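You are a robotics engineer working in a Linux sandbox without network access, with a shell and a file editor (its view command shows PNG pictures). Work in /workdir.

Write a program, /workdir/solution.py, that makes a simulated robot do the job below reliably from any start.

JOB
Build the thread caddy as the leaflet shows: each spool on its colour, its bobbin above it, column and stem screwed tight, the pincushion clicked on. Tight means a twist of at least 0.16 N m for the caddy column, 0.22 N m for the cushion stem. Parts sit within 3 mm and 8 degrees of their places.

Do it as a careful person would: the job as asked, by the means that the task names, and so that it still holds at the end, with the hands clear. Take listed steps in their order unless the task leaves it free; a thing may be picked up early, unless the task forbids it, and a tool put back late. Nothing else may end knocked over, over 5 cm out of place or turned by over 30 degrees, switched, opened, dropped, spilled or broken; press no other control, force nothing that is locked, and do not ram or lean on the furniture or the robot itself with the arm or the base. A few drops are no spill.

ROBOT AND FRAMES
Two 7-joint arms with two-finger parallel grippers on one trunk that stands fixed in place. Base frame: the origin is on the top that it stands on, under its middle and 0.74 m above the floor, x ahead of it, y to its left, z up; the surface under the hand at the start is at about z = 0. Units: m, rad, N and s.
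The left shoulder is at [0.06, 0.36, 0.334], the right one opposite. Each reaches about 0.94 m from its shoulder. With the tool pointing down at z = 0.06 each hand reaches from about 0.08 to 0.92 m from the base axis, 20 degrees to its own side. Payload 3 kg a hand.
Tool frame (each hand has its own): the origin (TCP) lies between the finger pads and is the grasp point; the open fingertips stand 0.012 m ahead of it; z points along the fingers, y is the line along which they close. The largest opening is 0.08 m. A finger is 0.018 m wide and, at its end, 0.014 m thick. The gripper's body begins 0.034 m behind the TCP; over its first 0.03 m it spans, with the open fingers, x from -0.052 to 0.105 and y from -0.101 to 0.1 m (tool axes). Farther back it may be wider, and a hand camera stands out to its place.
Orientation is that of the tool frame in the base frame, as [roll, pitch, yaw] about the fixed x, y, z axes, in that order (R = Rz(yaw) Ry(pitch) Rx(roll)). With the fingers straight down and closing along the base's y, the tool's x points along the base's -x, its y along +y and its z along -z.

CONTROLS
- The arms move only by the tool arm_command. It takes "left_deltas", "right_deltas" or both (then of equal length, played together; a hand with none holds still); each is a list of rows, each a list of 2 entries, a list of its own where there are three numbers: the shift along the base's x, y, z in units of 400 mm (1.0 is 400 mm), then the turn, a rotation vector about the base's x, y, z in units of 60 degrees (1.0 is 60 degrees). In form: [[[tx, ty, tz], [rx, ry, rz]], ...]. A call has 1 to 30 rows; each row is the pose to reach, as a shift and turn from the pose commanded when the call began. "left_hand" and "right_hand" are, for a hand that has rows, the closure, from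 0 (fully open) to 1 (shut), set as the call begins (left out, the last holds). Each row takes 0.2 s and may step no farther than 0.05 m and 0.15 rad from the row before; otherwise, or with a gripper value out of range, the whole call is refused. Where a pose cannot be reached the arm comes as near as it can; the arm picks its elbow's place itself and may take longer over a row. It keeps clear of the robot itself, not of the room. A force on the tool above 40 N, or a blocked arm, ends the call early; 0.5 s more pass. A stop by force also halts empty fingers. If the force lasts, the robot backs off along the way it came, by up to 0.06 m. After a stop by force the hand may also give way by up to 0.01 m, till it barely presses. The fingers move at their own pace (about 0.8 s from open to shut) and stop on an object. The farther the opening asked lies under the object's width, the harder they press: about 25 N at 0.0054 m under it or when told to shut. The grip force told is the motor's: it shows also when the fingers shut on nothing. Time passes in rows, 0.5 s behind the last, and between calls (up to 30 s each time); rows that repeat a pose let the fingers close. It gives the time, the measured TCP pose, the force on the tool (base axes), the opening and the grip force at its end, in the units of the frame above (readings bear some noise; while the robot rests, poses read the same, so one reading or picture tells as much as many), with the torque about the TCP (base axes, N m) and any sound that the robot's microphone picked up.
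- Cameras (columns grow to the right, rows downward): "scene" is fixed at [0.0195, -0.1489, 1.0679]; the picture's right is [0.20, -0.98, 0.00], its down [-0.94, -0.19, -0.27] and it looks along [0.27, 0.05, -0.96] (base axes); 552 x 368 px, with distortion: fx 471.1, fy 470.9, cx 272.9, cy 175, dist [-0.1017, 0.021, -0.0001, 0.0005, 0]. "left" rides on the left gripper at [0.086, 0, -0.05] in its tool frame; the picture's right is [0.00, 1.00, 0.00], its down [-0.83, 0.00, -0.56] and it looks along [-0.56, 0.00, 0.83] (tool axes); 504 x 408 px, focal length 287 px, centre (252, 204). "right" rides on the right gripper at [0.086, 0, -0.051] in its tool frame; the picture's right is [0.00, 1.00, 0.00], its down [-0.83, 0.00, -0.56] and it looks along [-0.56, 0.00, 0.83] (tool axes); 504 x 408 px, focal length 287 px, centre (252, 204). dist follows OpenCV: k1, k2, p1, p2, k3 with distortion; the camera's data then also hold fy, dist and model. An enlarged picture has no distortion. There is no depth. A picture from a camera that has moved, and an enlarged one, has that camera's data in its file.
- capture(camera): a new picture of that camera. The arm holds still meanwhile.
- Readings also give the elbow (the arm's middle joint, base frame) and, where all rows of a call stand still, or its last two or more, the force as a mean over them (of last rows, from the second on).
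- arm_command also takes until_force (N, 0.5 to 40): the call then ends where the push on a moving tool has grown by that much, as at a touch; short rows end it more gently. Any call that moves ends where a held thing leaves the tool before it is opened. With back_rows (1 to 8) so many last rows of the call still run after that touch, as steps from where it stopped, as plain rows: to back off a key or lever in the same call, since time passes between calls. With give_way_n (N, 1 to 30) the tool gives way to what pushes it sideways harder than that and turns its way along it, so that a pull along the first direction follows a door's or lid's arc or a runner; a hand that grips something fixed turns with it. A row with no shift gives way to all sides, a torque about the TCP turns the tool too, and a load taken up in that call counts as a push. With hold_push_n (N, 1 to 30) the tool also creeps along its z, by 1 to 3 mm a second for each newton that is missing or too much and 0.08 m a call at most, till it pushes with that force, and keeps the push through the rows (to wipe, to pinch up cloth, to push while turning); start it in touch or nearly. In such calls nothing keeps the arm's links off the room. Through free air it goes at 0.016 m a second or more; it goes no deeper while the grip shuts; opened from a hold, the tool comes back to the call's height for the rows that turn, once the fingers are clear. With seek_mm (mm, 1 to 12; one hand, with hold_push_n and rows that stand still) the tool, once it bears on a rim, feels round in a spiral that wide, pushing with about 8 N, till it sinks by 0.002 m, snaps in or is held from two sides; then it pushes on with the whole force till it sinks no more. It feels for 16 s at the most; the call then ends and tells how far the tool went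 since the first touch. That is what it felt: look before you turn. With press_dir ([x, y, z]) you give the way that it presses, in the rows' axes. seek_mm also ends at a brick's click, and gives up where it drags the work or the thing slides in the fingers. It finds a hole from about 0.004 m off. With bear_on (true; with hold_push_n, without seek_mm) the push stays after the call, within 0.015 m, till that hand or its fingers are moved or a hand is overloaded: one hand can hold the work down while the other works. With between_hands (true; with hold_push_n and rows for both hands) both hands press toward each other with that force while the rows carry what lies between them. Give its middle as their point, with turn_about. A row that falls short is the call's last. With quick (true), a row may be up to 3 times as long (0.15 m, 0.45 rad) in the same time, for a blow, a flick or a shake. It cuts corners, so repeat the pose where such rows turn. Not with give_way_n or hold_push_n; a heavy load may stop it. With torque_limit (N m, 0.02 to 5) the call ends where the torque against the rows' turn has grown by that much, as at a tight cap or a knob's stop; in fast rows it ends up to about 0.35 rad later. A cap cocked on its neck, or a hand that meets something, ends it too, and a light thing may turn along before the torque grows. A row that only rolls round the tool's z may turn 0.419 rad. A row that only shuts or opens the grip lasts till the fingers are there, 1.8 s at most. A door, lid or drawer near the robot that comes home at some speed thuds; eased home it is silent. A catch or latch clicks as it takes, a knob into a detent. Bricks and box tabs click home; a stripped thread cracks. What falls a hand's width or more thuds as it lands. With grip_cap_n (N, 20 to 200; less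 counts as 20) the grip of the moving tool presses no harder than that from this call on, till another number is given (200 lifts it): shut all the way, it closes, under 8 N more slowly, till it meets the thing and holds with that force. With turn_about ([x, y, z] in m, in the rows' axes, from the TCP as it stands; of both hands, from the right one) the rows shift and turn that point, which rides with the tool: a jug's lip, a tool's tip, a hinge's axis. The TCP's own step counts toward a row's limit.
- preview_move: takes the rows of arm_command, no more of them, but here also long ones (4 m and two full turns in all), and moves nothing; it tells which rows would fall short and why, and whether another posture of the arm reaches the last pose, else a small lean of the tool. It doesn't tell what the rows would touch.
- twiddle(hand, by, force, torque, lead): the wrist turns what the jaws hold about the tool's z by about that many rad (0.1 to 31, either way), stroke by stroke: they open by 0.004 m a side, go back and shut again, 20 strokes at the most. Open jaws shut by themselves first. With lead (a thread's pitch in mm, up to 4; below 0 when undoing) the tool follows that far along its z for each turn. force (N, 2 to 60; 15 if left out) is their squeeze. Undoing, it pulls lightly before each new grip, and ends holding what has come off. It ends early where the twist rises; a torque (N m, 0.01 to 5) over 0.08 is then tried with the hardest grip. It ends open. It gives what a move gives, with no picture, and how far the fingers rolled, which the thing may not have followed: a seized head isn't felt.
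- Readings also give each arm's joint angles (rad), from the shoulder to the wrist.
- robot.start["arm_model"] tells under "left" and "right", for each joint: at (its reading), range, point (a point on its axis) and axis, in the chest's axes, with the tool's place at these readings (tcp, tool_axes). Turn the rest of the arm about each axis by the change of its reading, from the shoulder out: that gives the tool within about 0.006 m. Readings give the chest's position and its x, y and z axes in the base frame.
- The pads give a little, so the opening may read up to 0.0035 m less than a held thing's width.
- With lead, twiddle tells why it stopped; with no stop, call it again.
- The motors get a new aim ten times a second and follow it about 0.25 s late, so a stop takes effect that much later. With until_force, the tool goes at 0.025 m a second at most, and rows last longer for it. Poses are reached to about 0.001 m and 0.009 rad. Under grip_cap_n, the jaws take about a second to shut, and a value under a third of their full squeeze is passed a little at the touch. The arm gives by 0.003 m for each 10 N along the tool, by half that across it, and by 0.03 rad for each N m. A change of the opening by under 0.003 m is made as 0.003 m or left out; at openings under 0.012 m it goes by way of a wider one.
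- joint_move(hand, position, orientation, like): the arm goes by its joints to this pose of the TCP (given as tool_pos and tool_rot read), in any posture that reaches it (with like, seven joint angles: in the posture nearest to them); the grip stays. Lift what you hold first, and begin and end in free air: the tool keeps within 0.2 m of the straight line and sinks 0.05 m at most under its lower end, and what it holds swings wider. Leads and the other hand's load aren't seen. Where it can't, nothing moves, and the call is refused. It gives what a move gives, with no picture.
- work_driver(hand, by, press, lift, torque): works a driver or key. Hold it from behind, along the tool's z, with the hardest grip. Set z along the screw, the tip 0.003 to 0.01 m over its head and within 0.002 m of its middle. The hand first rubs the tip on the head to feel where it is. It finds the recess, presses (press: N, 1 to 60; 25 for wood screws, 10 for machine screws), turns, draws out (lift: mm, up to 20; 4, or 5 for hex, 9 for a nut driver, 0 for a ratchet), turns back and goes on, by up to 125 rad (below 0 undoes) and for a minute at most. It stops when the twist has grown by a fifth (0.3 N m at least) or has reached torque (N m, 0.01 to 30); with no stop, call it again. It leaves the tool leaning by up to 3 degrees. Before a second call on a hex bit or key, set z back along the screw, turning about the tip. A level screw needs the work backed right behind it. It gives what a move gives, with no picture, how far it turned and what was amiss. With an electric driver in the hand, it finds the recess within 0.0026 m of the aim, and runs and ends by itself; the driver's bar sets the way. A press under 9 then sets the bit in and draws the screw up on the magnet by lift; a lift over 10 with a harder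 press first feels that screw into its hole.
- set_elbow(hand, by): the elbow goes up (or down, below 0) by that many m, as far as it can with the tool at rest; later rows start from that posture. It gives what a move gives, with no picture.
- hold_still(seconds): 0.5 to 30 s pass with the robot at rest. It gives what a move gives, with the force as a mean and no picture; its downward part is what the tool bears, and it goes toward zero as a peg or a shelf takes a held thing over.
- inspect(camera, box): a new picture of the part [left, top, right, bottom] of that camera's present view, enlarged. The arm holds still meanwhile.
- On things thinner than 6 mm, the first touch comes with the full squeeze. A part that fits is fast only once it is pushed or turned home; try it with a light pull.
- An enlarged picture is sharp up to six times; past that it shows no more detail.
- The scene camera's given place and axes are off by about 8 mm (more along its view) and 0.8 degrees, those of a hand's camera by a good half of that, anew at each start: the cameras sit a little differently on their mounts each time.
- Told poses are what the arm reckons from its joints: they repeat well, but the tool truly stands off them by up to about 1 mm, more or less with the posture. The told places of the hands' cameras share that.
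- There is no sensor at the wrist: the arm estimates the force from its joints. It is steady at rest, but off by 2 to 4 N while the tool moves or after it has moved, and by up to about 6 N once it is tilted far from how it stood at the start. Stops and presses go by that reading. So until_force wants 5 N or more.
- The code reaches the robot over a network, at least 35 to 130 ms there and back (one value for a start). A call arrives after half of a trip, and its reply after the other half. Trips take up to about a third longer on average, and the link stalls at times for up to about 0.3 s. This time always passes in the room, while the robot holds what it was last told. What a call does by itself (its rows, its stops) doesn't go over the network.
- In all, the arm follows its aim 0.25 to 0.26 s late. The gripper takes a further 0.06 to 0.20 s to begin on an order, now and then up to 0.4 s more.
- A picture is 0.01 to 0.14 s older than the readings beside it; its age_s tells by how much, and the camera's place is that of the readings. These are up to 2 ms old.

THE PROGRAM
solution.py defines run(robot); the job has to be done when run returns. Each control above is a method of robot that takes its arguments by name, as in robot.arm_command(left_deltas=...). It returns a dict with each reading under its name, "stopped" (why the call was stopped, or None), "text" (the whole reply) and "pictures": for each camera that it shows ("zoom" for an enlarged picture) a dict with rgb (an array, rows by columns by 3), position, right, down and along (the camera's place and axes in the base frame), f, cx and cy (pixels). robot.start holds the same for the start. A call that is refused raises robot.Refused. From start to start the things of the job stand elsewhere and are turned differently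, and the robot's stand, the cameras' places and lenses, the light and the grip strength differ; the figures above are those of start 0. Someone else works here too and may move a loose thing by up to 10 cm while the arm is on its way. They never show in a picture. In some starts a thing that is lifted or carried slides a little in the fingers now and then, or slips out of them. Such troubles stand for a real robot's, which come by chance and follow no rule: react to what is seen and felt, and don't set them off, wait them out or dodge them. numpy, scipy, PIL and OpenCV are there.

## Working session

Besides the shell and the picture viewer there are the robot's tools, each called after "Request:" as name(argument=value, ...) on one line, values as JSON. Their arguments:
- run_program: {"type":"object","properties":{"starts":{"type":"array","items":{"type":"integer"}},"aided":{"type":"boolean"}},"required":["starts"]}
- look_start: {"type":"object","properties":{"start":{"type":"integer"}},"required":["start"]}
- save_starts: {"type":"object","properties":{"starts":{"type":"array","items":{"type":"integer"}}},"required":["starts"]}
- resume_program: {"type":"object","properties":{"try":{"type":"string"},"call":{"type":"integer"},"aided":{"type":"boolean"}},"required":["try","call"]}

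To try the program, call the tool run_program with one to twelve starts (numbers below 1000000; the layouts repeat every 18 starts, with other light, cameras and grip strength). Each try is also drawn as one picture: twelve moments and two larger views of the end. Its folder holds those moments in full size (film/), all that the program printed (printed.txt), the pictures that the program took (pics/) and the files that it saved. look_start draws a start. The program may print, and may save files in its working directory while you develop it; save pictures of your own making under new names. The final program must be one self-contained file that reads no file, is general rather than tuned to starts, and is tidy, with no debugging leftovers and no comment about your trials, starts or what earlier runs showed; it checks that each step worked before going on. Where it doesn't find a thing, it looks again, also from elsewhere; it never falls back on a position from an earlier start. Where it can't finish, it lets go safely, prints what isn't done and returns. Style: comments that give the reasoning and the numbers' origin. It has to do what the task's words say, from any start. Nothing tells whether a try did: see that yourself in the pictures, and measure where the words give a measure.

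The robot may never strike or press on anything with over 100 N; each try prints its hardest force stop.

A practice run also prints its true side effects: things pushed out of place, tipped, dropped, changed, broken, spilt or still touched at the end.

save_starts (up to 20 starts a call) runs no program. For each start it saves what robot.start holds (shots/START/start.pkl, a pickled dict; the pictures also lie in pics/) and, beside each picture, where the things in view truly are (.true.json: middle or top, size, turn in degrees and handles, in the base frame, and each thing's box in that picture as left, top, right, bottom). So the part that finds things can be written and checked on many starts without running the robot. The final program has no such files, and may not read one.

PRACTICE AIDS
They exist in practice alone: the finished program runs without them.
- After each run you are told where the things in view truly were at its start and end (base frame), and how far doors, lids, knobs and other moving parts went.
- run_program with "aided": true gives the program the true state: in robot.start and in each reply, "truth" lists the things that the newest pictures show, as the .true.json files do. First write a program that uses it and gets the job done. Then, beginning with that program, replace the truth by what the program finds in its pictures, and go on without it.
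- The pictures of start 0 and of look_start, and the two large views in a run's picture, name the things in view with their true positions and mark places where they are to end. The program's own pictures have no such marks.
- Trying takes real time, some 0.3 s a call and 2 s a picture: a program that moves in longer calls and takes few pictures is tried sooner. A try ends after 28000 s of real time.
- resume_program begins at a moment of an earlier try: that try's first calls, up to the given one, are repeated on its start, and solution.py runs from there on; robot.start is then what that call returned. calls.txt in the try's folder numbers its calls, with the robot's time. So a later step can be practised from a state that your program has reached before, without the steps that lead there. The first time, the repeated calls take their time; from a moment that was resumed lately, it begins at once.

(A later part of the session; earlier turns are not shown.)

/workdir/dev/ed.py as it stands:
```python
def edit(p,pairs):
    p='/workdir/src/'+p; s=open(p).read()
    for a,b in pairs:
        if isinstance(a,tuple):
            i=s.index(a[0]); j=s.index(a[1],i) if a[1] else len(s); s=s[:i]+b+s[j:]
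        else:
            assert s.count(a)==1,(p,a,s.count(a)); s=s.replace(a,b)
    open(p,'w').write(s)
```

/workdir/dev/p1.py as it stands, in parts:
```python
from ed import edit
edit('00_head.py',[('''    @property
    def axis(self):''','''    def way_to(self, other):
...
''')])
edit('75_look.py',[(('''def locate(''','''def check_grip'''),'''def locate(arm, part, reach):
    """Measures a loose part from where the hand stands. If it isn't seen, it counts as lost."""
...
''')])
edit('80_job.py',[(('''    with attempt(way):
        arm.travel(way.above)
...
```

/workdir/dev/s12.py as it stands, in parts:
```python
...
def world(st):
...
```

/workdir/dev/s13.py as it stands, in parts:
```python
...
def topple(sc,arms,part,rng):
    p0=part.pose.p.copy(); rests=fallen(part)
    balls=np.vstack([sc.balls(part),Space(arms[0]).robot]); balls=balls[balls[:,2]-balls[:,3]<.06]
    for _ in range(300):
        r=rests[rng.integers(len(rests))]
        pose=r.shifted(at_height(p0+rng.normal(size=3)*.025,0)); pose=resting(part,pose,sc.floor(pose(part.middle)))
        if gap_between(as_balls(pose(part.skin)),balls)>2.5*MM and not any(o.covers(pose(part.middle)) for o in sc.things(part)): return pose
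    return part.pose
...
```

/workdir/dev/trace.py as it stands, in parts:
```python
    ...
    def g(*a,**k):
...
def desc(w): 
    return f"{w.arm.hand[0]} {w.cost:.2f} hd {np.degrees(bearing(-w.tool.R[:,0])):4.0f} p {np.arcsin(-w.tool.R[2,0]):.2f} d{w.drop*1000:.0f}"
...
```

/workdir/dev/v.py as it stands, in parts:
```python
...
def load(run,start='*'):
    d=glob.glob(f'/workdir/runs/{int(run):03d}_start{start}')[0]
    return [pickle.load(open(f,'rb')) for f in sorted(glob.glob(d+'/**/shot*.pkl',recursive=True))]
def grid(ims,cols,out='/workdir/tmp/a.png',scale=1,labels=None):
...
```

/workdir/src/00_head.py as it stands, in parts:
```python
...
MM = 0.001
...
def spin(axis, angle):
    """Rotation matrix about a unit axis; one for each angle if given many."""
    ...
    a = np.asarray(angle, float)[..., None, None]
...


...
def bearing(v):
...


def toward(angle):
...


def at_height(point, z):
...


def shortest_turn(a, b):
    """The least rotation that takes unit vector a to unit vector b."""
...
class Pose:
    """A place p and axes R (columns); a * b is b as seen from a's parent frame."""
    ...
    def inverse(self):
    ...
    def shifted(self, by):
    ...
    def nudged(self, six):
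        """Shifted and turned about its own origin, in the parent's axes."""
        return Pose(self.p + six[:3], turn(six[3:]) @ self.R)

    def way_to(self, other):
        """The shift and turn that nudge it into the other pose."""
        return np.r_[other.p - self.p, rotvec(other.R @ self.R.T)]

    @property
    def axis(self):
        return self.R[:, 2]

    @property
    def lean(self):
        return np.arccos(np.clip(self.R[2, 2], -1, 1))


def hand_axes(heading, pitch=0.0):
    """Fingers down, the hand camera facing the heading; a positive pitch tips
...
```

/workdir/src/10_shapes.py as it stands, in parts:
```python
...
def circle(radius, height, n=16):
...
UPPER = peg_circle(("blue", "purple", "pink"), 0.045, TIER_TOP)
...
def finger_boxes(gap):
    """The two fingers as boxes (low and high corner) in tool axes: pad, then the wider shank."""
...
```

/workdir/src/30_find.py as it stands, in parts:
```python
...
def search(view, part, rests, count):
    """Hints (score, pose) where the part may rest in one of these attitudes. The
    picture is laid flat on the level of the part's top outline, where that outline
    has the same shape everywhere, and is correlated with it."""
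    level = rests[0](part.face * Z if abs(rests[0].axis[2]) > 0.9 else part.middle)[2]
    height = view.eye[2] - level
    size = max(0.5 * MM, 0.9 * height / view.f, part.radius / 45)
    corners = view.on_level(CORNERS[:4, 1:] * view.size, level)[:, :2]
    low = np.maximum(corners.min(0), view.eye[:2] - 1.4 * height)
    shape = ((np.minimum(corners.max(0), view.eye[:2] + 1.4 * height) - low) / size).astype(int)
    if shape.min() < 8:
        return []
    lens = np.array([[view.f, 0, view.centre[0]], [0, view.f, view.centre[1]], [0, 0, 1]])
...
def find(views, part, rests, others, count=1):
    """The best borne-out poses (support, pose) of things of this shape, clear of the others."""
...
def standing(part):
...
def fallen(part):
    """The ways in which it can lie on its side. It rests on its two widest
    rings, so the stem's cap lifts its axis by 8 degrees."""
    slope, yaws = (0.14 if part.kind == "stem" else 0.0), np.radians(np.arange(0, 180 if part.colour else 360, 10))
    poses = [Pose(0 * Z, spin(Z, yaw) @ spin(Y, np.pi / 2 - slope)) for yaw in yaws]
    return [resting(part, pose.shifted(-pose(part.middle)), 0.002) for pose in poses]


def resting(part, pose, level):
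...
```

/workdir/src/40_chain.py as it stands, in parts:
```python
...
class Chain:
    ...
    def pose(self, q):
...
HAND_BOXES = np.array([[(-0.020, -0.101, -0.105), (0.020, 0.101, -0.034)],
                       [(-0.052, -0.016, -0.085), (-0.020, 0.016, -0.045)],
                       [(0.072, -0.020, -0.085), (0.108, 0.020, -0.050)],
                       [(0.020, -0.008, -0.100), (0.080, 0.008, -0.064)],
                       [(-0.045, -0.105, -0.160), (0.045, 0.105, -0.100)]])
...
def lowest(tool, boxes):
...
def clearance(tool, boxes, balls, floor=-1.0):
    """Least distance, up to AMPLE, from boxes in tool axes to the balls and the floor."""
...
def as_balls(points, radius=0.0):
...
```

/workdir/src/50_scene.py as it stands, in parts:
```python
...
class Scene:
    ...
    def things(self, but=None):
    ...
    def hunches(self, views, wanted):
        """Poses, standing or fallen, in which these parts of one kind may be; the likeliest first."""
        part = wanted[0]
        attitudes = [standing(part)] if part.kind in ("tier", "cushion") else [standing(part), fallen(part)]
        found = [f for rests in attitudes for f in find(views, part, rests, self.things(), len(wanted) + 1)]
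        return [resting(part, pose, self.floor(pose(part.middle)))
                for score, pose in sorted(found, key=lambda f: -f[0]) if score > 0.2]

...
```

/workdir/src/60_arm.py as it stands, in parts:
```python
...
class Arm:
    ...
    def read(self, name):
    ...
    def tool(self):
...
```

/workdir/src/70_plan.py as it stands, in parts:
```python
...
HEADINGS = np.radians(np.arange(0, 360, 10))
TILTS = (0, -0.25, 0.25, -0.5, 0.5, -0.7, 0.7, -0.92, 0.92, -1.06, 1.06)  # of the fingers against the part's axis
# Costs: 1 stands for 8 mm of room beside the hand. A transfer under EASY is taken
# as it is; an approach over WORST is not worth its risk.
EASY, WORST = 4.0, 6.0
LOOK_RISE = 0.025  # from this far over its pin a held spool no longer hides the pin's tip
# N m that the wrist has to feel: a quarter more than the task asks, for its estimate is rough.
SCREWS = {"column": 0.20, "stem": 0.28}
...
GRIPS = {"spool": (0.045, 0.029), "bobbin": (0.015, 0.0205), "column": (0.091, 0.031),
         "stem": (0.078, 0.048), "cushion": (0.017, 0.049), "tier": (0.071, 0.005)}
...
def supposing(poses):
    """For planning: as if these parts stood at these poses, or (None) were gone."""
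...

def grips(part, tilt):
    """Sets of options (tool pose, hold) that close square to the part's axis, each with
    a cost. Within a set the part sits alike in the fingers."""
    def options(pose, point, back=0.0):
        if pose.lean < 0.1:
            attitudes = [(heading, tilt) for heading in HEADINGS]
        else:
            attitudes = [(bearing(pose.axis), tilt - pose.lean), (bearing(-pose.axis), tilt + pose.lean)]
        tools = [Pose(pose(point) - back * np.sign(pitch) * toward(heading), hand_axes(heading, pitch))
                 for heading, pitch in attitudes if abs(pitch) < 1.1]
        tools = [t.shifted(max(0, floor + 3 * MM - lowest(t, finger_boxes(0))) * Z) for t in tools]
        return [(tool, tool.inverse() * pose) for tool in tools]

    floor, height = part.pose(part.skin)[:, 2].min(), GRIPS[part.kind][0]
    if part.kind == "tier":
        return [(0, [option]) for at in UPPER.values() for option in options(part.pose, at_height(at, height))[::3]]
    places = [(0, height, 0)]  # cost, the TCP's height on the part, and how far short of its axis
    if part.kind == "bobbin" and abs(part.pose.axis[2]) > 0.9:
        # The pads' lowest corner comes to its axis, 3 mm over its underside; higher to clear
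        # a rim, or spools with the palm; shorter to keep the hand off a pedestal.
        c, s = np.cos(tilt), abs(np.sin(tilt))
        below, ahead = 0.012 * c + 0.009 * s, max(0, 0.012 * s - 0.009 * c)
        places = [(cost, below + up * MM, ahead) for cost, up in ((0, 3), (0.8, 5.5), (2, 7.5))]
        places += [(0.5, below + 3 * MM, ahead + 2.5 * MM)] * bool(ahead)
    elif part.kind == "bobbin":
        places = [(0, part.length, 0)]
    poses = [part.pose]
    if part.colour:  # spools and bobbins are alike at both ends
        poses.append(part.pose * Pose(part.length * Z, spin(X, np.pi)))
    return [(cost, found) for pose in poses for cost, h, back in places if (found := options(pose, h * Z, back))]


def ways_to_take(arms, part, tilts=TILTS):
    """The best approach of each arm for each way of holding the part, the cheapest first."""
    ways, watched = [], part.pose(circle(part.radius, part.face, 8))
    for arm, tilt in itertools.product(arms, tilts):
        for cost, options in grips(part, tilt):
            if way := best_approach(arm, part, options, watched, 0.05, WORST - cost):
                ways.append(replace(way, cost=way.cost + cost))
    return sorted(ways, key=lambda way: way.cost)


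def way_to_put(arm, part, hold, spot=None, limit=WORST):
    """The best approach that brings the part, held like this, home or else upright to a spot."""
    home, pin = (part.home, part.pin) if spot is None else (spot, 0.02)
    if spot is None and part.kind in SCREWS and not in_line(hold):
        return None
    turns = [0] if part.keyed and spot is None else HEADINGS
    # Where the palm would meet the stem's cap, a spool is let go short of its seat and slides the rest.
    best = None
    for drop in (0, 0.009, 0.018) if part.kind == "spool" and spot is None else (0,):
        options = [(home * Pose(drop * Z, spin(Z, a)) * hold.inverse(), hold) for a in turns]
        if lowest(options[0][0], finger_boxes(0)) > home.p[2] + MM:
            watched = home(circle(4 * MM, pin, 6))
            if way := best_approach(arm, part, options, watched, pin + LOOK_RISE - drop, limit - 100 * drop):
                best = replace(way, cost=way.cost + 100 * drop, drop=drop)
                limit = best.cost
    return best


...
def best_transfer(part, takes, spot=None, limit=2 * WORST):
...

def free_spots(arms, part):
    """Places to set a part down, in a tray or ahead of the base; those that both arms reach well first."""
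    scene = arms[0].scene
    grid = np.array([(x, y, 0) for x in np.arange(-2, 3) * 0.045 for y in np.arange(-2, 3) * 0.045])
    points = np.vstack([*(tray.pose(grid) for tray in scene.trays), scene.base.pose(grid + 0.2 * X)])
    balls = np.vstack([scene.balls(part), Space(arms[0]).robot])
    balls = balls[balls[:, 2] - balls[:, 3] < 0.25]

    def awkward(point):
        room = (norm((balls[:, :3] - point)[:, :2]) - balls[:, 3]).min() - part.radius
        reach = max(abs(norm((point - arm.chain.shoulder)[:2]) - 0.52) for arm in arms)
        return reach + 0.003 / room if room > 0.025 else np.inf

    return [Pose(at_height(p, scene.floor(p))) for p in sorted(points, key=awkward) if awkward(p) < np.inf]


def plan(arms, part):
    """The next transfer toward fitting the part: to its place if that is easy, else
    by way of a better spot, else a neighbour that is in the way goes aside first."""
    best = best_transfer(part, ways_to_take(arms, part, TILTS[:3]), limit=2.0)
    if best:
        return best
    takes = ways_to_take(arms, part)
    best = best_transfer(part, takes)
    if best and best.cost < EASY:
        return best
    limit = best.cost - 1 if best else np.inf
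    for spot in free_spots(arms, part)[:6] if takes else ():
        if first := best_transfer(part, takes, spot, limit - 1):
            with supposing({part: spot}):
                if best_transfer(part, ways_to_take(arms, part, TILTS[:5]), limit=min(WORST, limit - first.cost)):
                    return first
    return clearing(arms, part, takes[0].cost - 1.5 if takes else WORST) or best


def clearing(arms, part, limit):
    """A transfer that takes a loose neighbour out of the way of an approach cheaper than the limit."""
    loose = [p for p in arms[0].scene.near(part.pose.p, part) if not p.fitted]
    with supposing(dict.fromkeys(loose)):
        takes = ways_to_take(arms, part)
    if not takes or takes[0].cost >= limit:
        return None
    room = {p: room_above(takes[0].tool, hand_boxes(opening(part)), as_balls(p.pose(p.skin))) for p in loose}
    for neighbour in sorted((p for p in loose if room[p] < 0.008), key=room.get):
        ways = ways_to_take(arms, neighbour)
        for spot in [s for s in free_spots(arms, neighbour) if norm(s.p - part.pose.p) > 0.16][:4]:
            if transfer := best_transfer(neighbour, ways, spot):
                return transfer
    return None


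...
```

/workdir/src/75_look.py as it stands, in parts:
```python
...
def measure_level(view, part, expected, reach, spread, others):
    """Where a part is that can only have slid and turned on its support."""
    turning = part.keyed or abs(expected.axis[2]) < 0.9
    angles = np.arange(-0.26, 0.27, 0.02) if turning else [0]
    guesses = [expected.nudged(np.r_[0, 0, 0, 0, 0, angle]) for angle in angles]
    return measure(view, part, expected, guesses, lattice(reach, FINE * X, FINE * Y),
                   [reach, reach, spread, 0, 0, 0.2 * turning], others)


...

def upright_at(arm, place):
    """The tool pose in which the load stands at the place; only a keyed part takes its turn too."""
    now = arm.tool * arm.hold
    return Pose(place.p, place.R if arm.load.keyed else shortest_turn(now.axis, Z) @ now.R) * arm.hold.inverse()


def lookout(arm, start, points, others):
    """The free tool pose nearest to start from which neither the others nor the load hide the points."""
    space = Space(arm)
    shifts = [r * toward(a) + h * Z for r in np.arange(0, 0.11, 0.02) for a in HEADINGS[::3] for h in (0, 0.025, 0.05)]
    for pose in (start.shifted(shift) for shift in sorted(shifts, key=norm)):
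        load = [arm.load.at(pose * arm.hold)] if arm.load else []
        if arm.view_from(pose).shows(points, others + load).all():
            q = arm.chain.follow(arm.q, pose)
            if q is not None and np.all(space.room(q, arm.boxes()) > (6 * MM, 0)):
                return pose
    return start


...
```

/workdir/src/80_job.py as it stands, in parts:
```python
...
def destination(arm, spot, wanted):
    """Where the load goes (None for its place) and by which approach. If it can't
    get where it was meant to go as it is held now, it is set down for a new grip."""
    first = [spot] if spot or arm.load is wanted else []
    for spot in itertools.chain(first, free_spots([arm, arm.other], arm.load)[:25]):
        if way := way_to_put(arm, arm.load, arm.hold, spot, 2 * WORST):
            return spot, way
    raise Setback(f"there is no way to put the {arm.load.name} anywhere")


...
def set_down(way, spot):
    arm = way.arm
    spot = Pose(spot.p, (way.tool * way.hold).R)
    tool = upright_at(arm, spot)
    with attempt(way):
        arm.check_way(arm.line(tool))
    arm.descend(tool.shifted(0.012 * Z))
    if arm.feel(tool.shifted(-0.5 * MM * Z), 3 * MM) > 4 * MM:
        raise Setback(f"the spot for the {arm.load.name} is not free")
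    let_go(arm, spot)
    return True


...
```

```bash
cd /workdir/dev; cat > p2.py <<'E'
from ed import edit
edit('00_head.py',[('''    @property
    def lean(self):
        return np.arccos(np.clip(self.R[2, 2], -1, 1))
''','''    @property
    def lean(self):
        return np.arccos(np.clip(self.R[2, 2], -1, 1))

    @property
    def lies(self):
        return abs(self.R[2, 2]) < 0.9
''')])
edit('30_find.py',[('''rests[0](part.face * Z if abs(rests[0].axis[2]) > 0.9 else part.middle)[2]''','''rests[0](part.middle if rests[0].lies else part.face * Z)[2]'''),
('''    """The ways in which it can lie on its side. It rests on its two widest
    rings, so the stem's cap lifts its axis by 8 degrees."""
''','''    """The ways in which it can lie on its side. It rests on its two widest
    rings, so the stem's cap lifts its axis by 8 degrees."""
    if part.kind in ("tier", "cushion"):
        return []
''')])
edit('50_scene.py',[('''        attitudes = [standing(part)] if part.kind in ("tier", "cushion") else [standing(part), fallen(part)]
        found = [f for rests in attitudes for f in find(views, part, rests, self.things(), len(wanted) + 1)]
''','''        found = [f for rests in (standing(part), fallen(part)) if rests
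                 for f in find(views, part, rests, self.things(), len(wanted) + 1)]
''')])
edit('75_look.py',[('''part.keyed or abs(expected.axis[2]) < 0.9''','''part.keyed or expected.lies'''),
(('def upright_at','def lookout'),'''def tool_for(arm, place):
    """The tool pose that brings the load to the place; only a keyed part takes its turn about its own axis too."""
    now = arm.tool * arm.hold
    axes = place.R if arm.load.keyed else shortest_turn(now.axis, place.axis) @ now.R
    return Pose(place.p, axes) * arm.hold.inverse()


''')])
s=open('/workdir/src/80_job.py').read().replace('upright_at','tool_for'); open('/workdir/src/80_job.py','w').write(s)
edit('80_job.py',[('''    first = [spot] if spot or arm.load is wanted else []
    for spot in itertools.chain(first, free_spots([arm, arm.other], arm.load)[:25]):
''','''    first, arms = [spot] if spot or arm.load is wanted else [], [arm, arm.other]
    for spot in first + free_spots(arms, arm.load)[:25] + beds(arms, arm.load):
''')])
edit('70_plan.py',[(('def grips(','def ways_to_take'),'''def grips(part, tilt):
    """Sets of options (tool pose, hold) that close square to the part's axis, each with
    a cost. Within a set the part sits alike in the fingers."""
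    def options(pose, attitudes, height, tips, back=0.0):
        """The TCP is at this height on the part, short of its axis by `back`; the fingertips keep off the floor."""
        tools = [Pose(pose(height * Z) - back * np.sign(pitch) * toward(heading), hand_axes(heading, pitch))
                 for heading, pitch in attitudes if abs(pitch) < STEEPEST]
        tools = [t.shifted(max(0, floor + tips - lowest(t, finger_boxes(0))) * Z) for t in tools]
        return [(tool, tool.inverse() * pose) for tool in tools]

    def sets(pose):
        headings, height = (bearing(pose.axis), bearing(-pose.axis)), GRIPS[part.kind][0]
        attitudes = [(heading, tilt) for heading in HEADINGS] if pose.lean < 0.1 else list(
            zip(headings, (tilt - pose.lean, tilt + pose.lean)))
        if pose.lies:
            # By its head it can be stood up; by its middle or foot it can at least be laid elsewhere.
            places = [min(height, part.length), part.length / 2] + [4 * MM] * (part.kind in SCREWS)
            for heading, place, (cost, tips) in itertools.product(headings, places, ((0, 3), (0.8, 7.5), (2, 11.5))):
                if tips * MM < part.radius:
                    yield cost, options(pose, [(heading, tilt)], place, tips * MM)
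        elif part.kind == "tier":
            for at, attitude in itertools.product(UPPER.values(), attitudes[::3]):
                yield 0, [(t, t.inverse() * pose) for t, _ in options(pose * Pose(at * [1, 1, 0]), [attitude], height, 0)]
        elif part.kind == "bobbin":
            # The pads' lowest corner comes to its axis, 3 mm over its underside; higher to clear
            # a rim, or spools with the palm; shorter to keep the hand off a pedestal.
            ahead = max(0, 0.012 * abs(np.sin(tilt)) - 0.009 * np.cos(tilt))
            for cost, tips, short in [(0, 3, 0), (0.8, 5.5, 0), (2, 7.5, 0)] + [(0.5, 3, 2.5)] * bool(ahead):
                yield cost, options(pose, attitudes, 0, tips * MM, ahead + short * MM)
        else:
            yield 0, options(pose, attitudes, height, 3 * MM)

    skin, poses = part.pose(part.skin), [part.pose]
    floor = skin[:, 2].min()
    if part.colour:  # spools and bobbins are alike at both ends
        poses.append(part.pose * Pose(part.length * Z, spin(X, np.pi)))
    return [(cost, found) for pose in poses for cost, found in sets(pose)
            if found and clearance(found[0][0], HAND_BOXES, as_balls(skin)) > MM]


'''),
('''TILTS = (0, -0.25, 0.25, -0.5, 0.5, -0.7, 0.7, -0.92, 0.92, -1.06, 1.06)  # of the fingers against the part's axis
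''','''TILTS = (0, -0.25, 0.25, -0.5, 0.5, -0.7, 0.7, -0.92, 0.92, -1.06, 1.06)  # of the fingers against the vertical
STEEPEST = 1.15  # tilted any farther, the hand's body would lie on the table
'''),
(('def way_to_put','    # Where the palm'),'''def way_to_put(arm, part, hold, spot=None, limit=WORST):
    """The best approach that brings the part, held like this, home or else to a spot."""
    home, pin = (part.home, part.pin) if spot is None else (spot, 0.02)
    turns = [0] if part.keyed and spot is None else HEADINGS
    if home.lies:  # the turn about the part's axis that brings the hand on top
        turns = [bearing(-home.R[2]) - bearing(hold.R[2])]
'''),
('''        if lowest(options[0][0], finger_boxes(0)) > home.p[2] + MM:
''','''        tool, bottom = options[0][0], home(part.skin)[:, 2].min()
        if np.pi - tool.lean < STEEPEST and lowest(tool, finger_boxes(0)) > bottom + MM:
'''),
('''def free_spots(arms, part):
    """Places to set a part down,''','''def free_spots(arms, part, spare=0.025):
    """Places to set a part down,'''),
('''if room > 0.025 else''','''if room > spare else'''),
(('def plan(','def clearing'),'''def beds(arms, part):
    """Poses in which a part can be laid down in the open, with room for a leaning hand to stand it up."""
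    rests = fallen(part)
    rests += [rest * Pose(part.length * Z, spin(X, np.pi)) for rest in rests if part.colour]
    return [resting(part, rest.shifted(spot.p), spot.p[2]) for spot in free_spots(arms, part, 0.07)[:3] for rest in rests[::4]]


def plan(arms, part):
    """The next transfer toward fitting the part: to its place if that is easy, else
    by way of a better spot, else a neighbour that is in the way goes aside first."""
    def by_way_of(spot, onward, tilts, limit):
        if first := best_transfer(part, takes, spot, limit - 1):
            with supposing({part: spot}):
                if best_transfer(part, ways_to_take(arms, part, tilts), onward, min(WORST, limit - first.cost)):
                    return first
        return None

    best = best_transfer(part, ways_to_take(arms, part, TILTS[:3]), limit=2.0)
    if best:
        return best
    takes = ways_to_take(arms, part)
    best = best_transfer(part, takes)
    if best and best.cost < EASY:
        return best
    limit = best.cost - 1 if best else np.inf
    stages = [(spot, None, TILTS[:5]) for spot in free_spots(arms, part)[:6]]
    if part.pose.lies:
        stages += [(bed, Pose(at_height(bed(part.middle), arms[0].scene.floor(bed.p))), TILTS[5:7]) for bed in beds(arms, part)]
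    for stage in stages if takes else ():
        if first := by_way_of(*stage, limit):
            return first
    return clearing(arms, part, takes[0].cost - 1.5 if takes else WORST) or best


''')])
E
python3 p2.py; sed -i 's/T.part.pose=Pose(T.spot.p.*$/T.part.pose=T.spot; line+=" LAID"*bool(T.spot.lies)/' s13.py
export OMP_NUM_THREADS=1; (KINDS="spool column stem" timeout 560 python3 s13.py 0 1 2 3 4 5 > ../tmp/o1.txt 2>&1 &) ; KINDS="spool column stem" timeout 560 python3 s13.py 6 7 8 10 11 14 > ../tmp/o2.txt 2>&1; sleep 15; cat ../tmp/o1.txt ../tmp/o2.txt | grep "START\|FAIL\|LOOP\|LAID\|Error\|line" | sed 's/ d0//g' | cut -c1-330
```

```text
START 0
column        [0.36 0.17] brg   40 | yellow spool r 0.46 hd  180 p 0.00 > r 0.43 hd -130 p 0.00 to [ 0.36 -0.07] | orange spool r 0.25 hd  -30 p 0.00 > r 0.35 hd   40 p 0.00 to [ 0.42 -0.2 ] | purple spool r 0.20 hd  100 p 0.00 > r 0.58 hd  138 p 0.00 to [ 0.37 -0.16] | blue spool r 1.04 hd -160 p 0.50 > r 1.36 hd   89 p 0.50 to
teal spool    [ 0.36 -0.29] brg   80 | red spool l 0.20 hd  -10 p 0.00 > l 0.45 hd -128 p 0.00 to [ 0.36 -0.07] FAIL 11.2s
red spool     [ 0.25 -0.31] brg  120 FAIL 4.0s
pink spool    [0.24 0.1 ] brg  140 FAIL 6.2s
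START 1
column        [0.47 0.43] brg  -20 |  l 5.86 hd  -20 p 0.00 > l 0.92 hd -120 p 0.00 to [0.62 0.05] LAID |  l 1.74 hd -120 p -0.50 > l 2.09 hd  126 p 1.07 2.9s
stem          [ 0.4  -0.09] brg   90 FAIL 6.5s
START 2
column        [0.42 0.37] brg  140 | yellow spool r 0.26 hd -130 p 0.00 > r 0.26 hd   40 p 0.00 to [ 0.47 -0.02] | blue spool r 0.39 hd   90 p 0.00 > r 0.30 hd -121 p 0.00 to [0.42 0.07] FAIL 9.1s
teal spool    [ 0.38 -0.19] brg   50 | red spool l 0.20 hd  -30 p 0.00 > l 0.26 hd   41 p 0.00 to [ 0.47 -0.02] | stem l 0.20 hd -110 p 0.00 > l 0.30 hd   40 p 0.00 to [ 0.56 -0.05] FAIL 26.8s
stem          [ 0.43 -0.1 ] brg  100 FAIL 5.4s
START 3
column        [0.48 0.39] brg  -40 | yellow spool l 0.63 hd   30 p -0.25 > l 0.63 hd   22 p -0.25 to [0.45 0.03] | blue spool r 0.30 hd   90 p 0.00 > r 0.61 hd   69 p 0.00 to [ 0.4  -0.01] FAIL 8.6s
teal spool    [ 0.3  -0.14] brg   40 | stem r 0.20 hd  120 p 0.00 > r 0.20 hd   30 p 0.00 to [0.45 0.03] | red spool l 0.20 hd  -30 p 0.00 > l 0.54 hd -159 p 0.00 to [ 0.53 -0.03] FAIL 33.8s
orange spool  [0.45 0.26] brg  130 FAIL 9.4s
START 4
teal spool    [0.33 0.04] brg  120 | stem r 0.20 hd -130 p 0.00 > r 0.42 hd   48 p 0.00 to [0.51 0.19] FAIL 12.4s
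orange spool  [0.36 0.45] brg  160 FAIL 5.5s
red spool     [0.34 0.05] brg   60 FAIL 10.4s
START 5
column        [0.43 0.38] brg -120 | yellow spool r 0.68 hd -120 p -0.25 > r 0.54 hd   38 p -0.25 to [ 0.46 -0.02] | cushion l 3.05 hd  -40 p -0.25 > l 0.77 hd -151 p -0.25 to [ 0.55 -0.02] FAIL 9.0s
START 6
column        [0.39 0.46] brg  -30 | cushion l 1.66 hd   30 p -0.25 > l 0.83 hd -150 p -0.25 to [0.49 0.04] FAIL 4.5s
orange spool  [0.39 0.32] brg   30 FAIL 7.3s
START 7
column        [0.32 0.58] brg   30 FAIL 2.3s
teal spool    [0.31 0.1 ] brg   10 FAIL 4.6s
red spool     [0.25 0.09] brg   40 FAIL 8.9s
START 8
column        [0.42 0.43] brg   20 |  l 2.68 hd   20 p 0.00 > l 0.37 hd -160 p 0.00 to [0.57 0.01] LAID |  l 0.39 hd -160 p 0.00 > l 1.14 hd  -80 p 0.00 to [0.51 0.05] LAID |  l 1.44 hd  -80 p -0.70 > l 1.60 hd  109 p 0.87 6.4s
green spool   [0.32 0.27] brg    0 | blue spool r 0.45 hd  180 p 0.00 > r 0.25 hd   20 p 0.00 to [0.43 0.04] FAIL 21.2s
orange spool  [0.4  0.28] brg  150 FAIL 12.1s
red spool     [ 0.26 -0.09] brg    0 FAIL 10.1s
START 10
column        [0.41 0.53] brg   50 |  l 2.05 hd -130 p -0.25 > l 0.72 hd   60 p -0.25 to [0.6  0.16] LAID |  l 1.49 hd -120 p -0.50 > l 2.10 hd  178 p 1.07 3.0s
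teal spool    [0.34 0.01] brg  160 FAIL 6.2s
green spool   [0.38 0.38] brg  150 FAIL 5.3s
orange spool  [0.42 0.4 ] brg  130 FAIL 6.4s
stem          [0.38 0.06] brg   70 FAIL 5.5s
pink spool    [0.27 0.42] brg   20 | purple spool l 1.28 hd   20 p -0.50 > l 0.76 hd  -50 p -0.50 to [ 0.37 -0.  ] FAIL 23.2s
START 11
column        [0.4  0.48] brg   30 |  l 2.42 hd   30 p 0.00 > l 0.61 hd -120 p 0.00 to [0.59 0.11] LAID |  r 0.20 hd   60 p 0.00 > r 0.22 hd  100 p 0.00 to [0.55 0.12] LAID |  l 1.23 hd  -80 p -0.70 > l 1.58 hd  111 p 0.87 5.9s
START 14
column        [0.46 0.41] brg  160 |  l 3.32 hd  -20 p 0.00 > l 0.37 hd   60 p 0.00 to [0.63 0.01] LAID |  l 1.60 hd -120 p -0.50 > l 2.09 hd  126 p 1.07 3.0s
```

```bash
cd /workdir/dev; cat > s14.py <<'E'
from s13 import *
def case(st,name):
    sc,arms=world(st)
    for n,part in enumerate(sc.parts):
        if part.name==name:
            part.pose=topple(sc,arms,part,np.random.default_rng(st*100+n)); return sc,arms,part
        part.pose=part.home; part.fitted=True
if __name__=='__main__':
  for st,name in ((0,'pink spool'),(1,'stem'),(7,'column'),(7,'teal spool'),(0,'red spool'),(10,'green spool')):
    sc,arms,part=case(st,name)
    takes=ways_to_take(arms,part); B=beds(arms,part)
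    print(st,name,part.pose(part.middle),len(takes),[desc(t) for t in takes[:4]],len(B),[s.p for s in free_spots(arms,part,.07)[:3]])
    for b in B[:9]:
        f=best_transfer(part,takes,b)
        with supposing({part:b}):
            w=ways_to_take(arms,part,TILTS[5:7]); g=best_transfer(part,w,Pose(at_height(b(part.middle),0)))
        print('   ',b(part.middle),round(np.degrees(bearing(b.axis))),f and round(f.cost,1),len(w),g and round(g.cost,1))
E
OMP_NUM_THREADS=1 timeout 500 python3 s14.py
```

```text
0 pink spool [0.24 0.1  0.02] 54 ['r 1.56 hd  140 p 0.00 d0', 'r 1.56 hd  140 p 0.00 d0', 'r 1.65 hd  -40 p 0.00 d0', 'r 1.65 hd  -40 p 0.00 d0'] 0 []
1 stem [ 0.4  -0.09  0.02] 138 ['r 0.20 hd   90 p 0.00 d0', 'l 0.20 hd  -90 p 0.00 d0', 'r 0.20 hd   90 p 0.00 d0', 'l 0.29 hd  -90 p 0.00 d0'] 0 []
7 column [0.32 0.58 0.02] 9 ['l 2.05 hd   30 p -0.25 d0', 'l 2.23 hd   30 p -0.25 d0', 'l 3.01 hd   30 p 0.00 d0', 'l 3.01 hd -150 p 0.00 d0'] 0 []
7 teal spool [0.31 0.1  0.02] 25 ['r 2.08 hd   10 p 0.00 d0', 'r 2.08 hd   10 p 0.00 d0', 'l 2.71 hd   10 p 0.00 d0', 'l 2.71 hd   10 p 0.00 d0'] 0 []
0 red spool [ 0.25 -0.31  0.02] 3 ['l 2.05 hd  -60 p -0.25 d0', 'l 2.75 hd  -60 p -0.25 d0', 'l 3.88 hd  -60 p -0.25 d0'] 0 []
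10 green spool [0.38 0.38 0.02] 8 ['l 2.73 hd  -30 p -0.25 d0', 'l 3.23 hd  -30 p -0.25 d0', 'l 4.11 hd  -30 p -0.25 d0', 'l 4.55 hd  150 p 0.25 d0'] 9 [array([0.57, 0.11, 0.  ])]
    [0.57 0.11 0.01] 0 None 0 None
    [0.57 0.11 0.01] 40 None 15 None
    [0.57 0.11 0.01] 80 5.6 24 None
    [0.57 0.11 0.01] 120 7.0 24 None
    [0.57 0.11 0.01] 160 None 0 None
    [0.57 0.11 0.01] -160 None 4 None
    [0.57 0.11 0.01] -120 3.7 12 None
    [0.57 0.11 0.01] -80 5.9 24 None
    [0.57 0.11 0.01] -40 None 18 None
```

```bash
cd /workdir; ls shots/0 shots/0/pics; python3 - <<'E'
import cv2,glob,numpy as np
ims=[cv2.imread(glob.glob(f'/workdir/shots/{s}/pics/*scene.png')[0]) for s in (0,3,7,9,12,13)]
cv2.imwrite('/workdir/tmp/a.png',np.vstack([np.hstack(ims[:3]),np.hstack(ims[3:])]))
E
```

```text
Roundabout (random-tree) route planner added; trace updated; dev/m1.py replays close looks, dev/r1.py restore(run,st,shot) restores a state.
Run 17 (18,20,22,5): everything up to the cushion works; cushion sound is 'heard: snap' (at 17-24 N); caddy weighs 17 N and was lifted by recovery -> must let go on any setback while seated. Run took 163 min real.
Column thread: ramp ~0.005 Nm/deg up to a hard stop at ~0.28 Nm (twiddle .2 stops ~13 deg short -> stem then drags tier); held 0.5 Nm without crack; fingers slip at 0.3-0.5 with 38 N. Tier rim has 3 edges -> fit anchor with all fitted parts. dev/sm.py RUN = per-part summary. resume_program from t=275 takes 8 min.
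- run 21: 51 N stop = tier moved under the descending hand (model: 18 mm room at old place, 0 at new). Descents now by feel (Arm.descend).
shots/0:
pics
start.pkl

shots/0/pics:
000_left.json
000_left.png
000_left.true.json
000_right.json
000_right.png
000_right.true.json
000_scene.json
000_scene.png
000_scene.true.json
```

View /workdir/tmp/a.png

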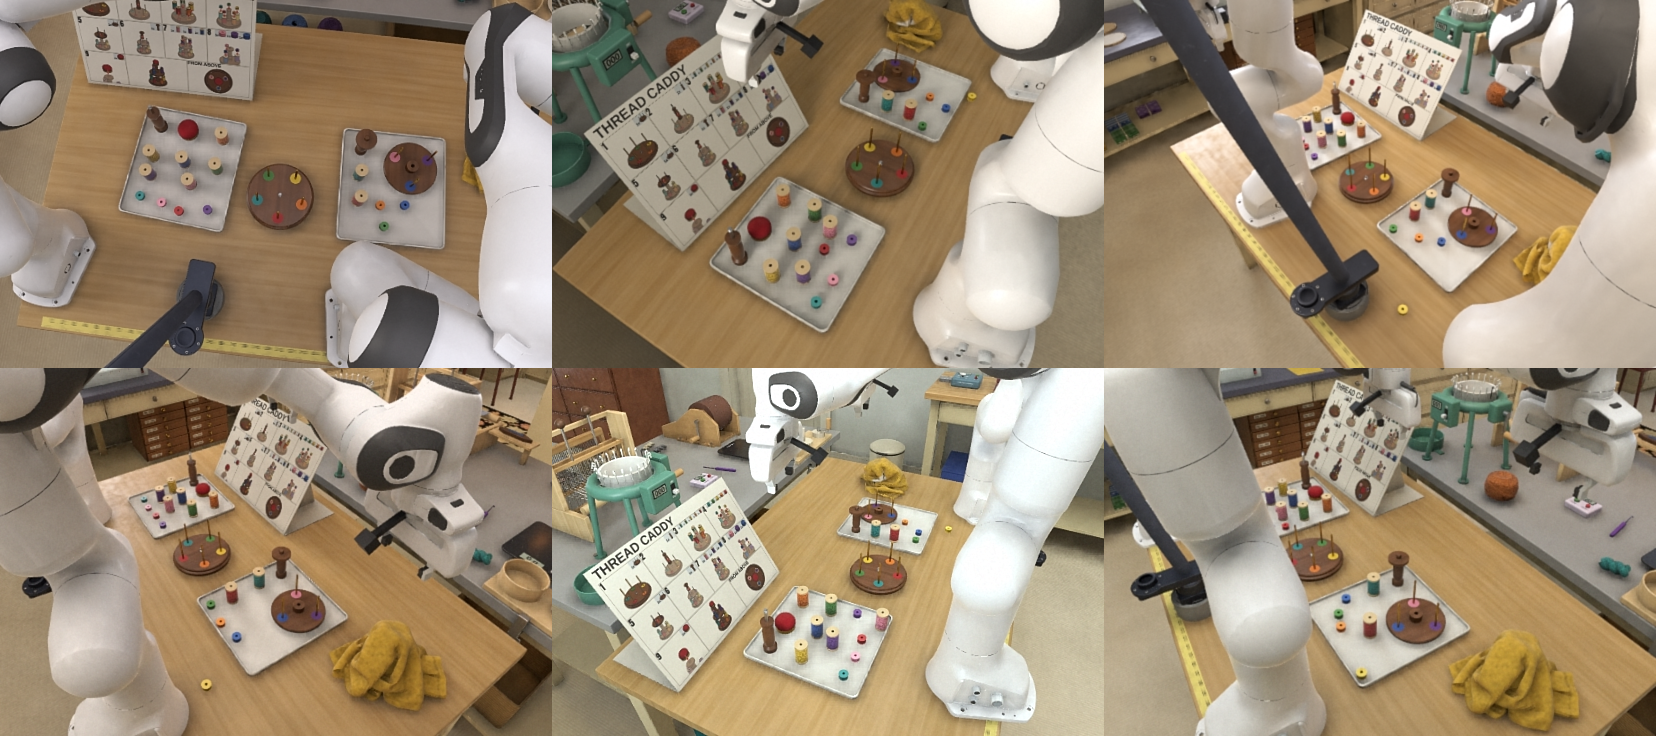

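```bash
cd /workdir/dev; cat > c2.py <<'E'
from s12 import *
ims=[]
for st in (0,1,2,3,4,5,6,7,8,10,11,14):
    sc,arms=world(st); p=arms[0].robot.start['pictures']['scene']; im=p['rgb'].copy()
    R=np.c_[p['right'],p['down'],p['along']]
    pts=sc.base.pose(np.array([(x,y,0) for x in (.2,.29,.35) for y in np.arange(-.315,.1,.045)]))
    K=np.array([[p.get('f'),0,p['cx']],[0,p.get('fy',p['f']),p['cy']],[0,0,1.]])
    px=cv2.projectPoints((pts-p['position'])@R,np.zeros(3),np.zeros(3),K,np.array(p.get('dist',[0]*5),float))[0][:,0]
    for q in px: cv2.circle(im,tuple(np.round(q).astype(int)),2,(0,0,255),-1)
    ims.append(im)
grid(ims,4,scale=.8)
E
OMP_NUM_THREADS=1 timeout 500 python3 c2.py
```

```text
(no output)
```

View /workdir/tmp/a.png

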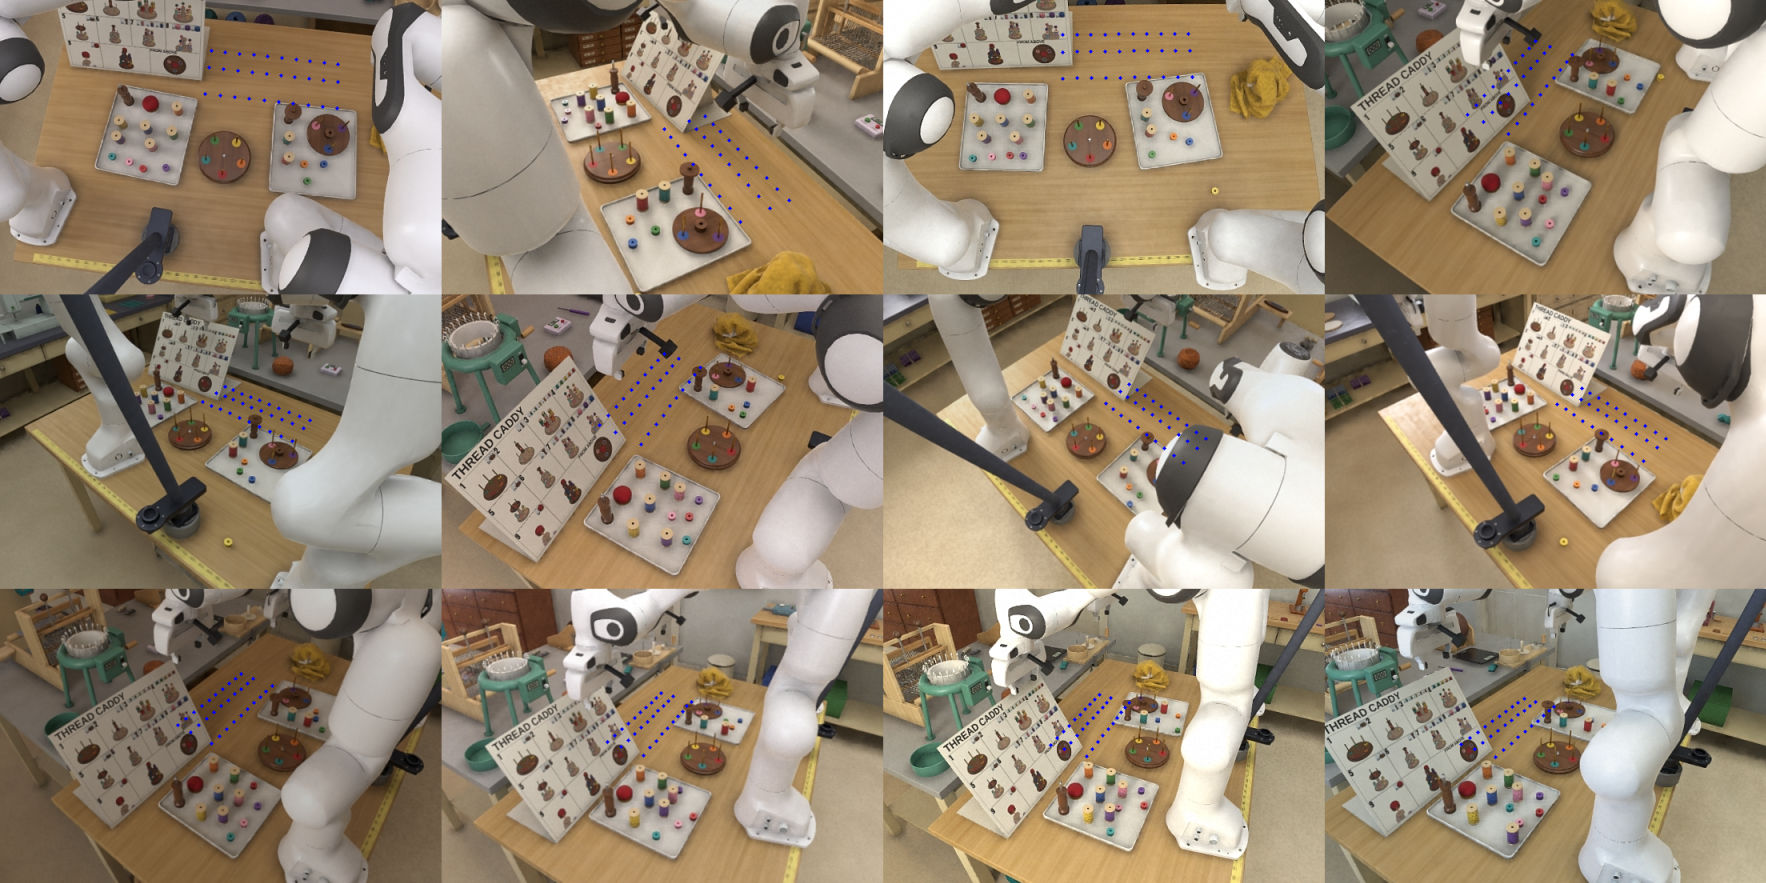

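```bash
cd /workdir/dev; cat > p3.py <<'E'
from ed import edit
edit('70_plan.py',[('''in a tray or ahead of the base; those that both arms reach well first."""''','''in a tray or on the open table ahead of the base
    and to its right, with this much room all round; those that both arms reach well first."""'''),
('''    points = np.vstack([*(tray.pose(grid) for tray in scene.trays), scene.base.pose(grid + 0.2 * X)])
''','''    areas = [tray.pose for tray in scene.trays] + [scene.base.pose * Pose((0.2, y, 0)) for y in (0, -0.225)]
    points = np.vstack([area(grid) for area in areas])
'''),
('''    return [resting(part, rest.shifted(spot.p), spot.p[2]) for spot in free_spots(arms, part, 0.07)[:3] for rest in rests[::4]]
''','''    return [resting(part, rest.shifted(spot.p), spot.p[2])
            for spot in free_spots(arms, part, ROOMY)[:3] for rest in rests[::4]]
'''),
('''LOOK_RISE =''','''ROOMY = 0.07  # free space round a spot in which a leaning hand can work
LOOK_RISE ='''),
(('''    stages = [(spot, None''','''    for stage in'''),'''    stages = [(spot, None, TILTS[:5]) for spot in free_spots(arms, part)[:6]]
    if part.pose.lies and (roomy := free_spots(arms, part, ROOMY)[:2]):
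        stages += [(spot, None, TILTS[:5]) for spot in roomy] + [(bed, roomy[0], TILTS[5:7]) for bed in beds(arms, part)]
''')])
E
python3 p3.py
export OMP_NUM_THREADS=1; (KINDS="spool column stem" timeout 560 python3 s13.py 0 1 2 3 4 5 > ../tmp/o1.txt 2>&1 &) ; KINDS="spool column stem" timeout 560 python3 s13.py 6 7 8 10 11 14 > ../tmp/o2.txt 2>&1; sleep 15; cat ../tmp/o1.txt ../tmp/o2.txt | wc -l;  cat ../tmp/o1.txt ../tmp/o2.txt | grep "START\|FAIL\|LOOP\|LAID\|Error\|line" | sed 's/ d0//g; s/ hd *-*[0-9]* p//g' | cut -c1-330
```

```text
81
START 0
column        [0.36 0.17] brg   40 |  r 2.08 -0.25 > r 0.74 -0.25 to [ 0.5  -0.28] LAID |  r 1.29 -0.70 > r 1.60 0.87 3.4s
red spool     [ 0.25 -0.31] brg  120 FAIL 4.7s
stem          [ 0.4 -0.3] brg -120 |  r 1.35 0.00 > r 0.40 0.00 to [ 0.52 -0.28] LAID |  r 1.73 -0.92 > r 0.78 0.51 6.8s
pink spool    [0.24 0.1 ] brg  140 FAIL 14.4s
START 1
column        [0.47 0.43] brg  -20 |  l 5.86 0.00 > l 0.92 0.00 to [0.62 0.05] LAID |  l 1.74 -0.50 > l 2.09 1.07 2.5s
stem          [ 0.4  -0.09] brg   90 |  r 0.20 0.00 > r 0.33 0.00 to [ 0.55 -0.05] LAID |  r 1.03 0.50 > r 1.53 -0.93 7.7s
START 2
column        [0.42 0.37] brg  140 |  l 3.90 -0.25 > l 1.08 -0.25 to [ 0.55 -0.1 ] LAID |  r 1.50 -0.70 > r 1.58 0.87 4.0s
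stem          [ 0.43 -0.1 ] brg  100 |  r 0.32 0.00 > r 0.74 0.00 to [ 0.57 -0.1 ] LAID |  r 1.21 0.50 > r 1.53 -0.93 7.2s
START 3
column        [0.48 0.39] brg  -40 | yellow spool l 0.63 -0.25 > l 0.63 -0.25 to [0.45 0.03] |  l 2.81 -0.25 > l 1.01 -0.25 to [ 0.51 -0.08] LAID |  r 1.82 -0.70 > r 1.58 0.87 7.5s
orange spool  [0.45 0.26] brg  130 FAIL 14.9s
START 6
column        [0.39 0.46] brg  -30 | cushion l 1.66 -0.25 > l 0.53 -0.25 to [ 0.54 -0.01] |  l 1.83 -0.25 > l 0.65 -0.25 to [ 0.48 -0.14] LAID |  r 1.07 -0.70 > r 1.58 0.87 6.9s
orange spool  [0.39 0.32] brg   30 FAIL 14.8s
START 7
column        [0.32 0.58] brg   30 |  l 2.05 -0.25 > l 0.53 -0.25 to [0.5  0.02] LAID |  l 1.08 -0.70 > l 1.65 0.87 3.9s
teal spool    [0.31 0.1 ] brg   10 FAIL 17.6s
START 8
column        [0.42 0.43] brg   20 |  l 2.68 0.00 > l 0.37 0.00 to [0.57 0.01] LAID |  l 0.39 0.00 > l 1.14 0.00 to [0.51 0.05] LAID |  l 1.44 -0.70 > l 1.60 0.87 6.4s
green spool   [0.32 0.27] brg    0 | blue spool r 0.45 0.00 > r 0.25 0.00 to [0.43 0.04] FAIL 28.1s
orange spool  [0.4  0.28] brg  150 FAIL 15.2s
red spool     [ 0.26 -0.09] brg    0 FAIL 12.9s
START 10
column        [0.41 0.53] brg   50 |  l 2.05 -0.25 > l 0.55 -0.25 to [ 0.5  -0.02] LAID |  l 1.08 -0.70 > l 1.59 0.87 4.1s
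teal spool    [0.34 0.01] brg  160 FAIL 17.0s
green spool   [0.38 0.38] brg  150 FAIL 17.1s
```

```bash
cd /workdir/dev; sed -i 's/TILTS\[5:7\]/TILTS[4:8]/' ../src/70_plan.py
export OMP_NUM_THREADS=1; (KINDS="spool column stem bobbin" timeout 1500 python3 s13.py 0 1 2 3 4 5 > ../tmp/o1.txt 2>&1 &) ; KINDS="spool column stem bobbin" timeout 1500 python3 s13.py 6 7 8 10 11 14 > ../tmp/o2.txt 2>&1; sleep 45; cat ../tmp/o1.txt ../tmp/o2.txt | wc -l;  cat ../tmp/o1.txt ../tmp/o2.txt | grep "START\|FAIL\|LOOP\|LAID\|Error\|line" | sed 's/ d0//g; s/ hd *-*[0-9]* p//g' | cut -c1-330
```

```text
Still running in the background as job /tmp/bash_jobs.1000/7daf2a5170c9 (pid 2759).
```

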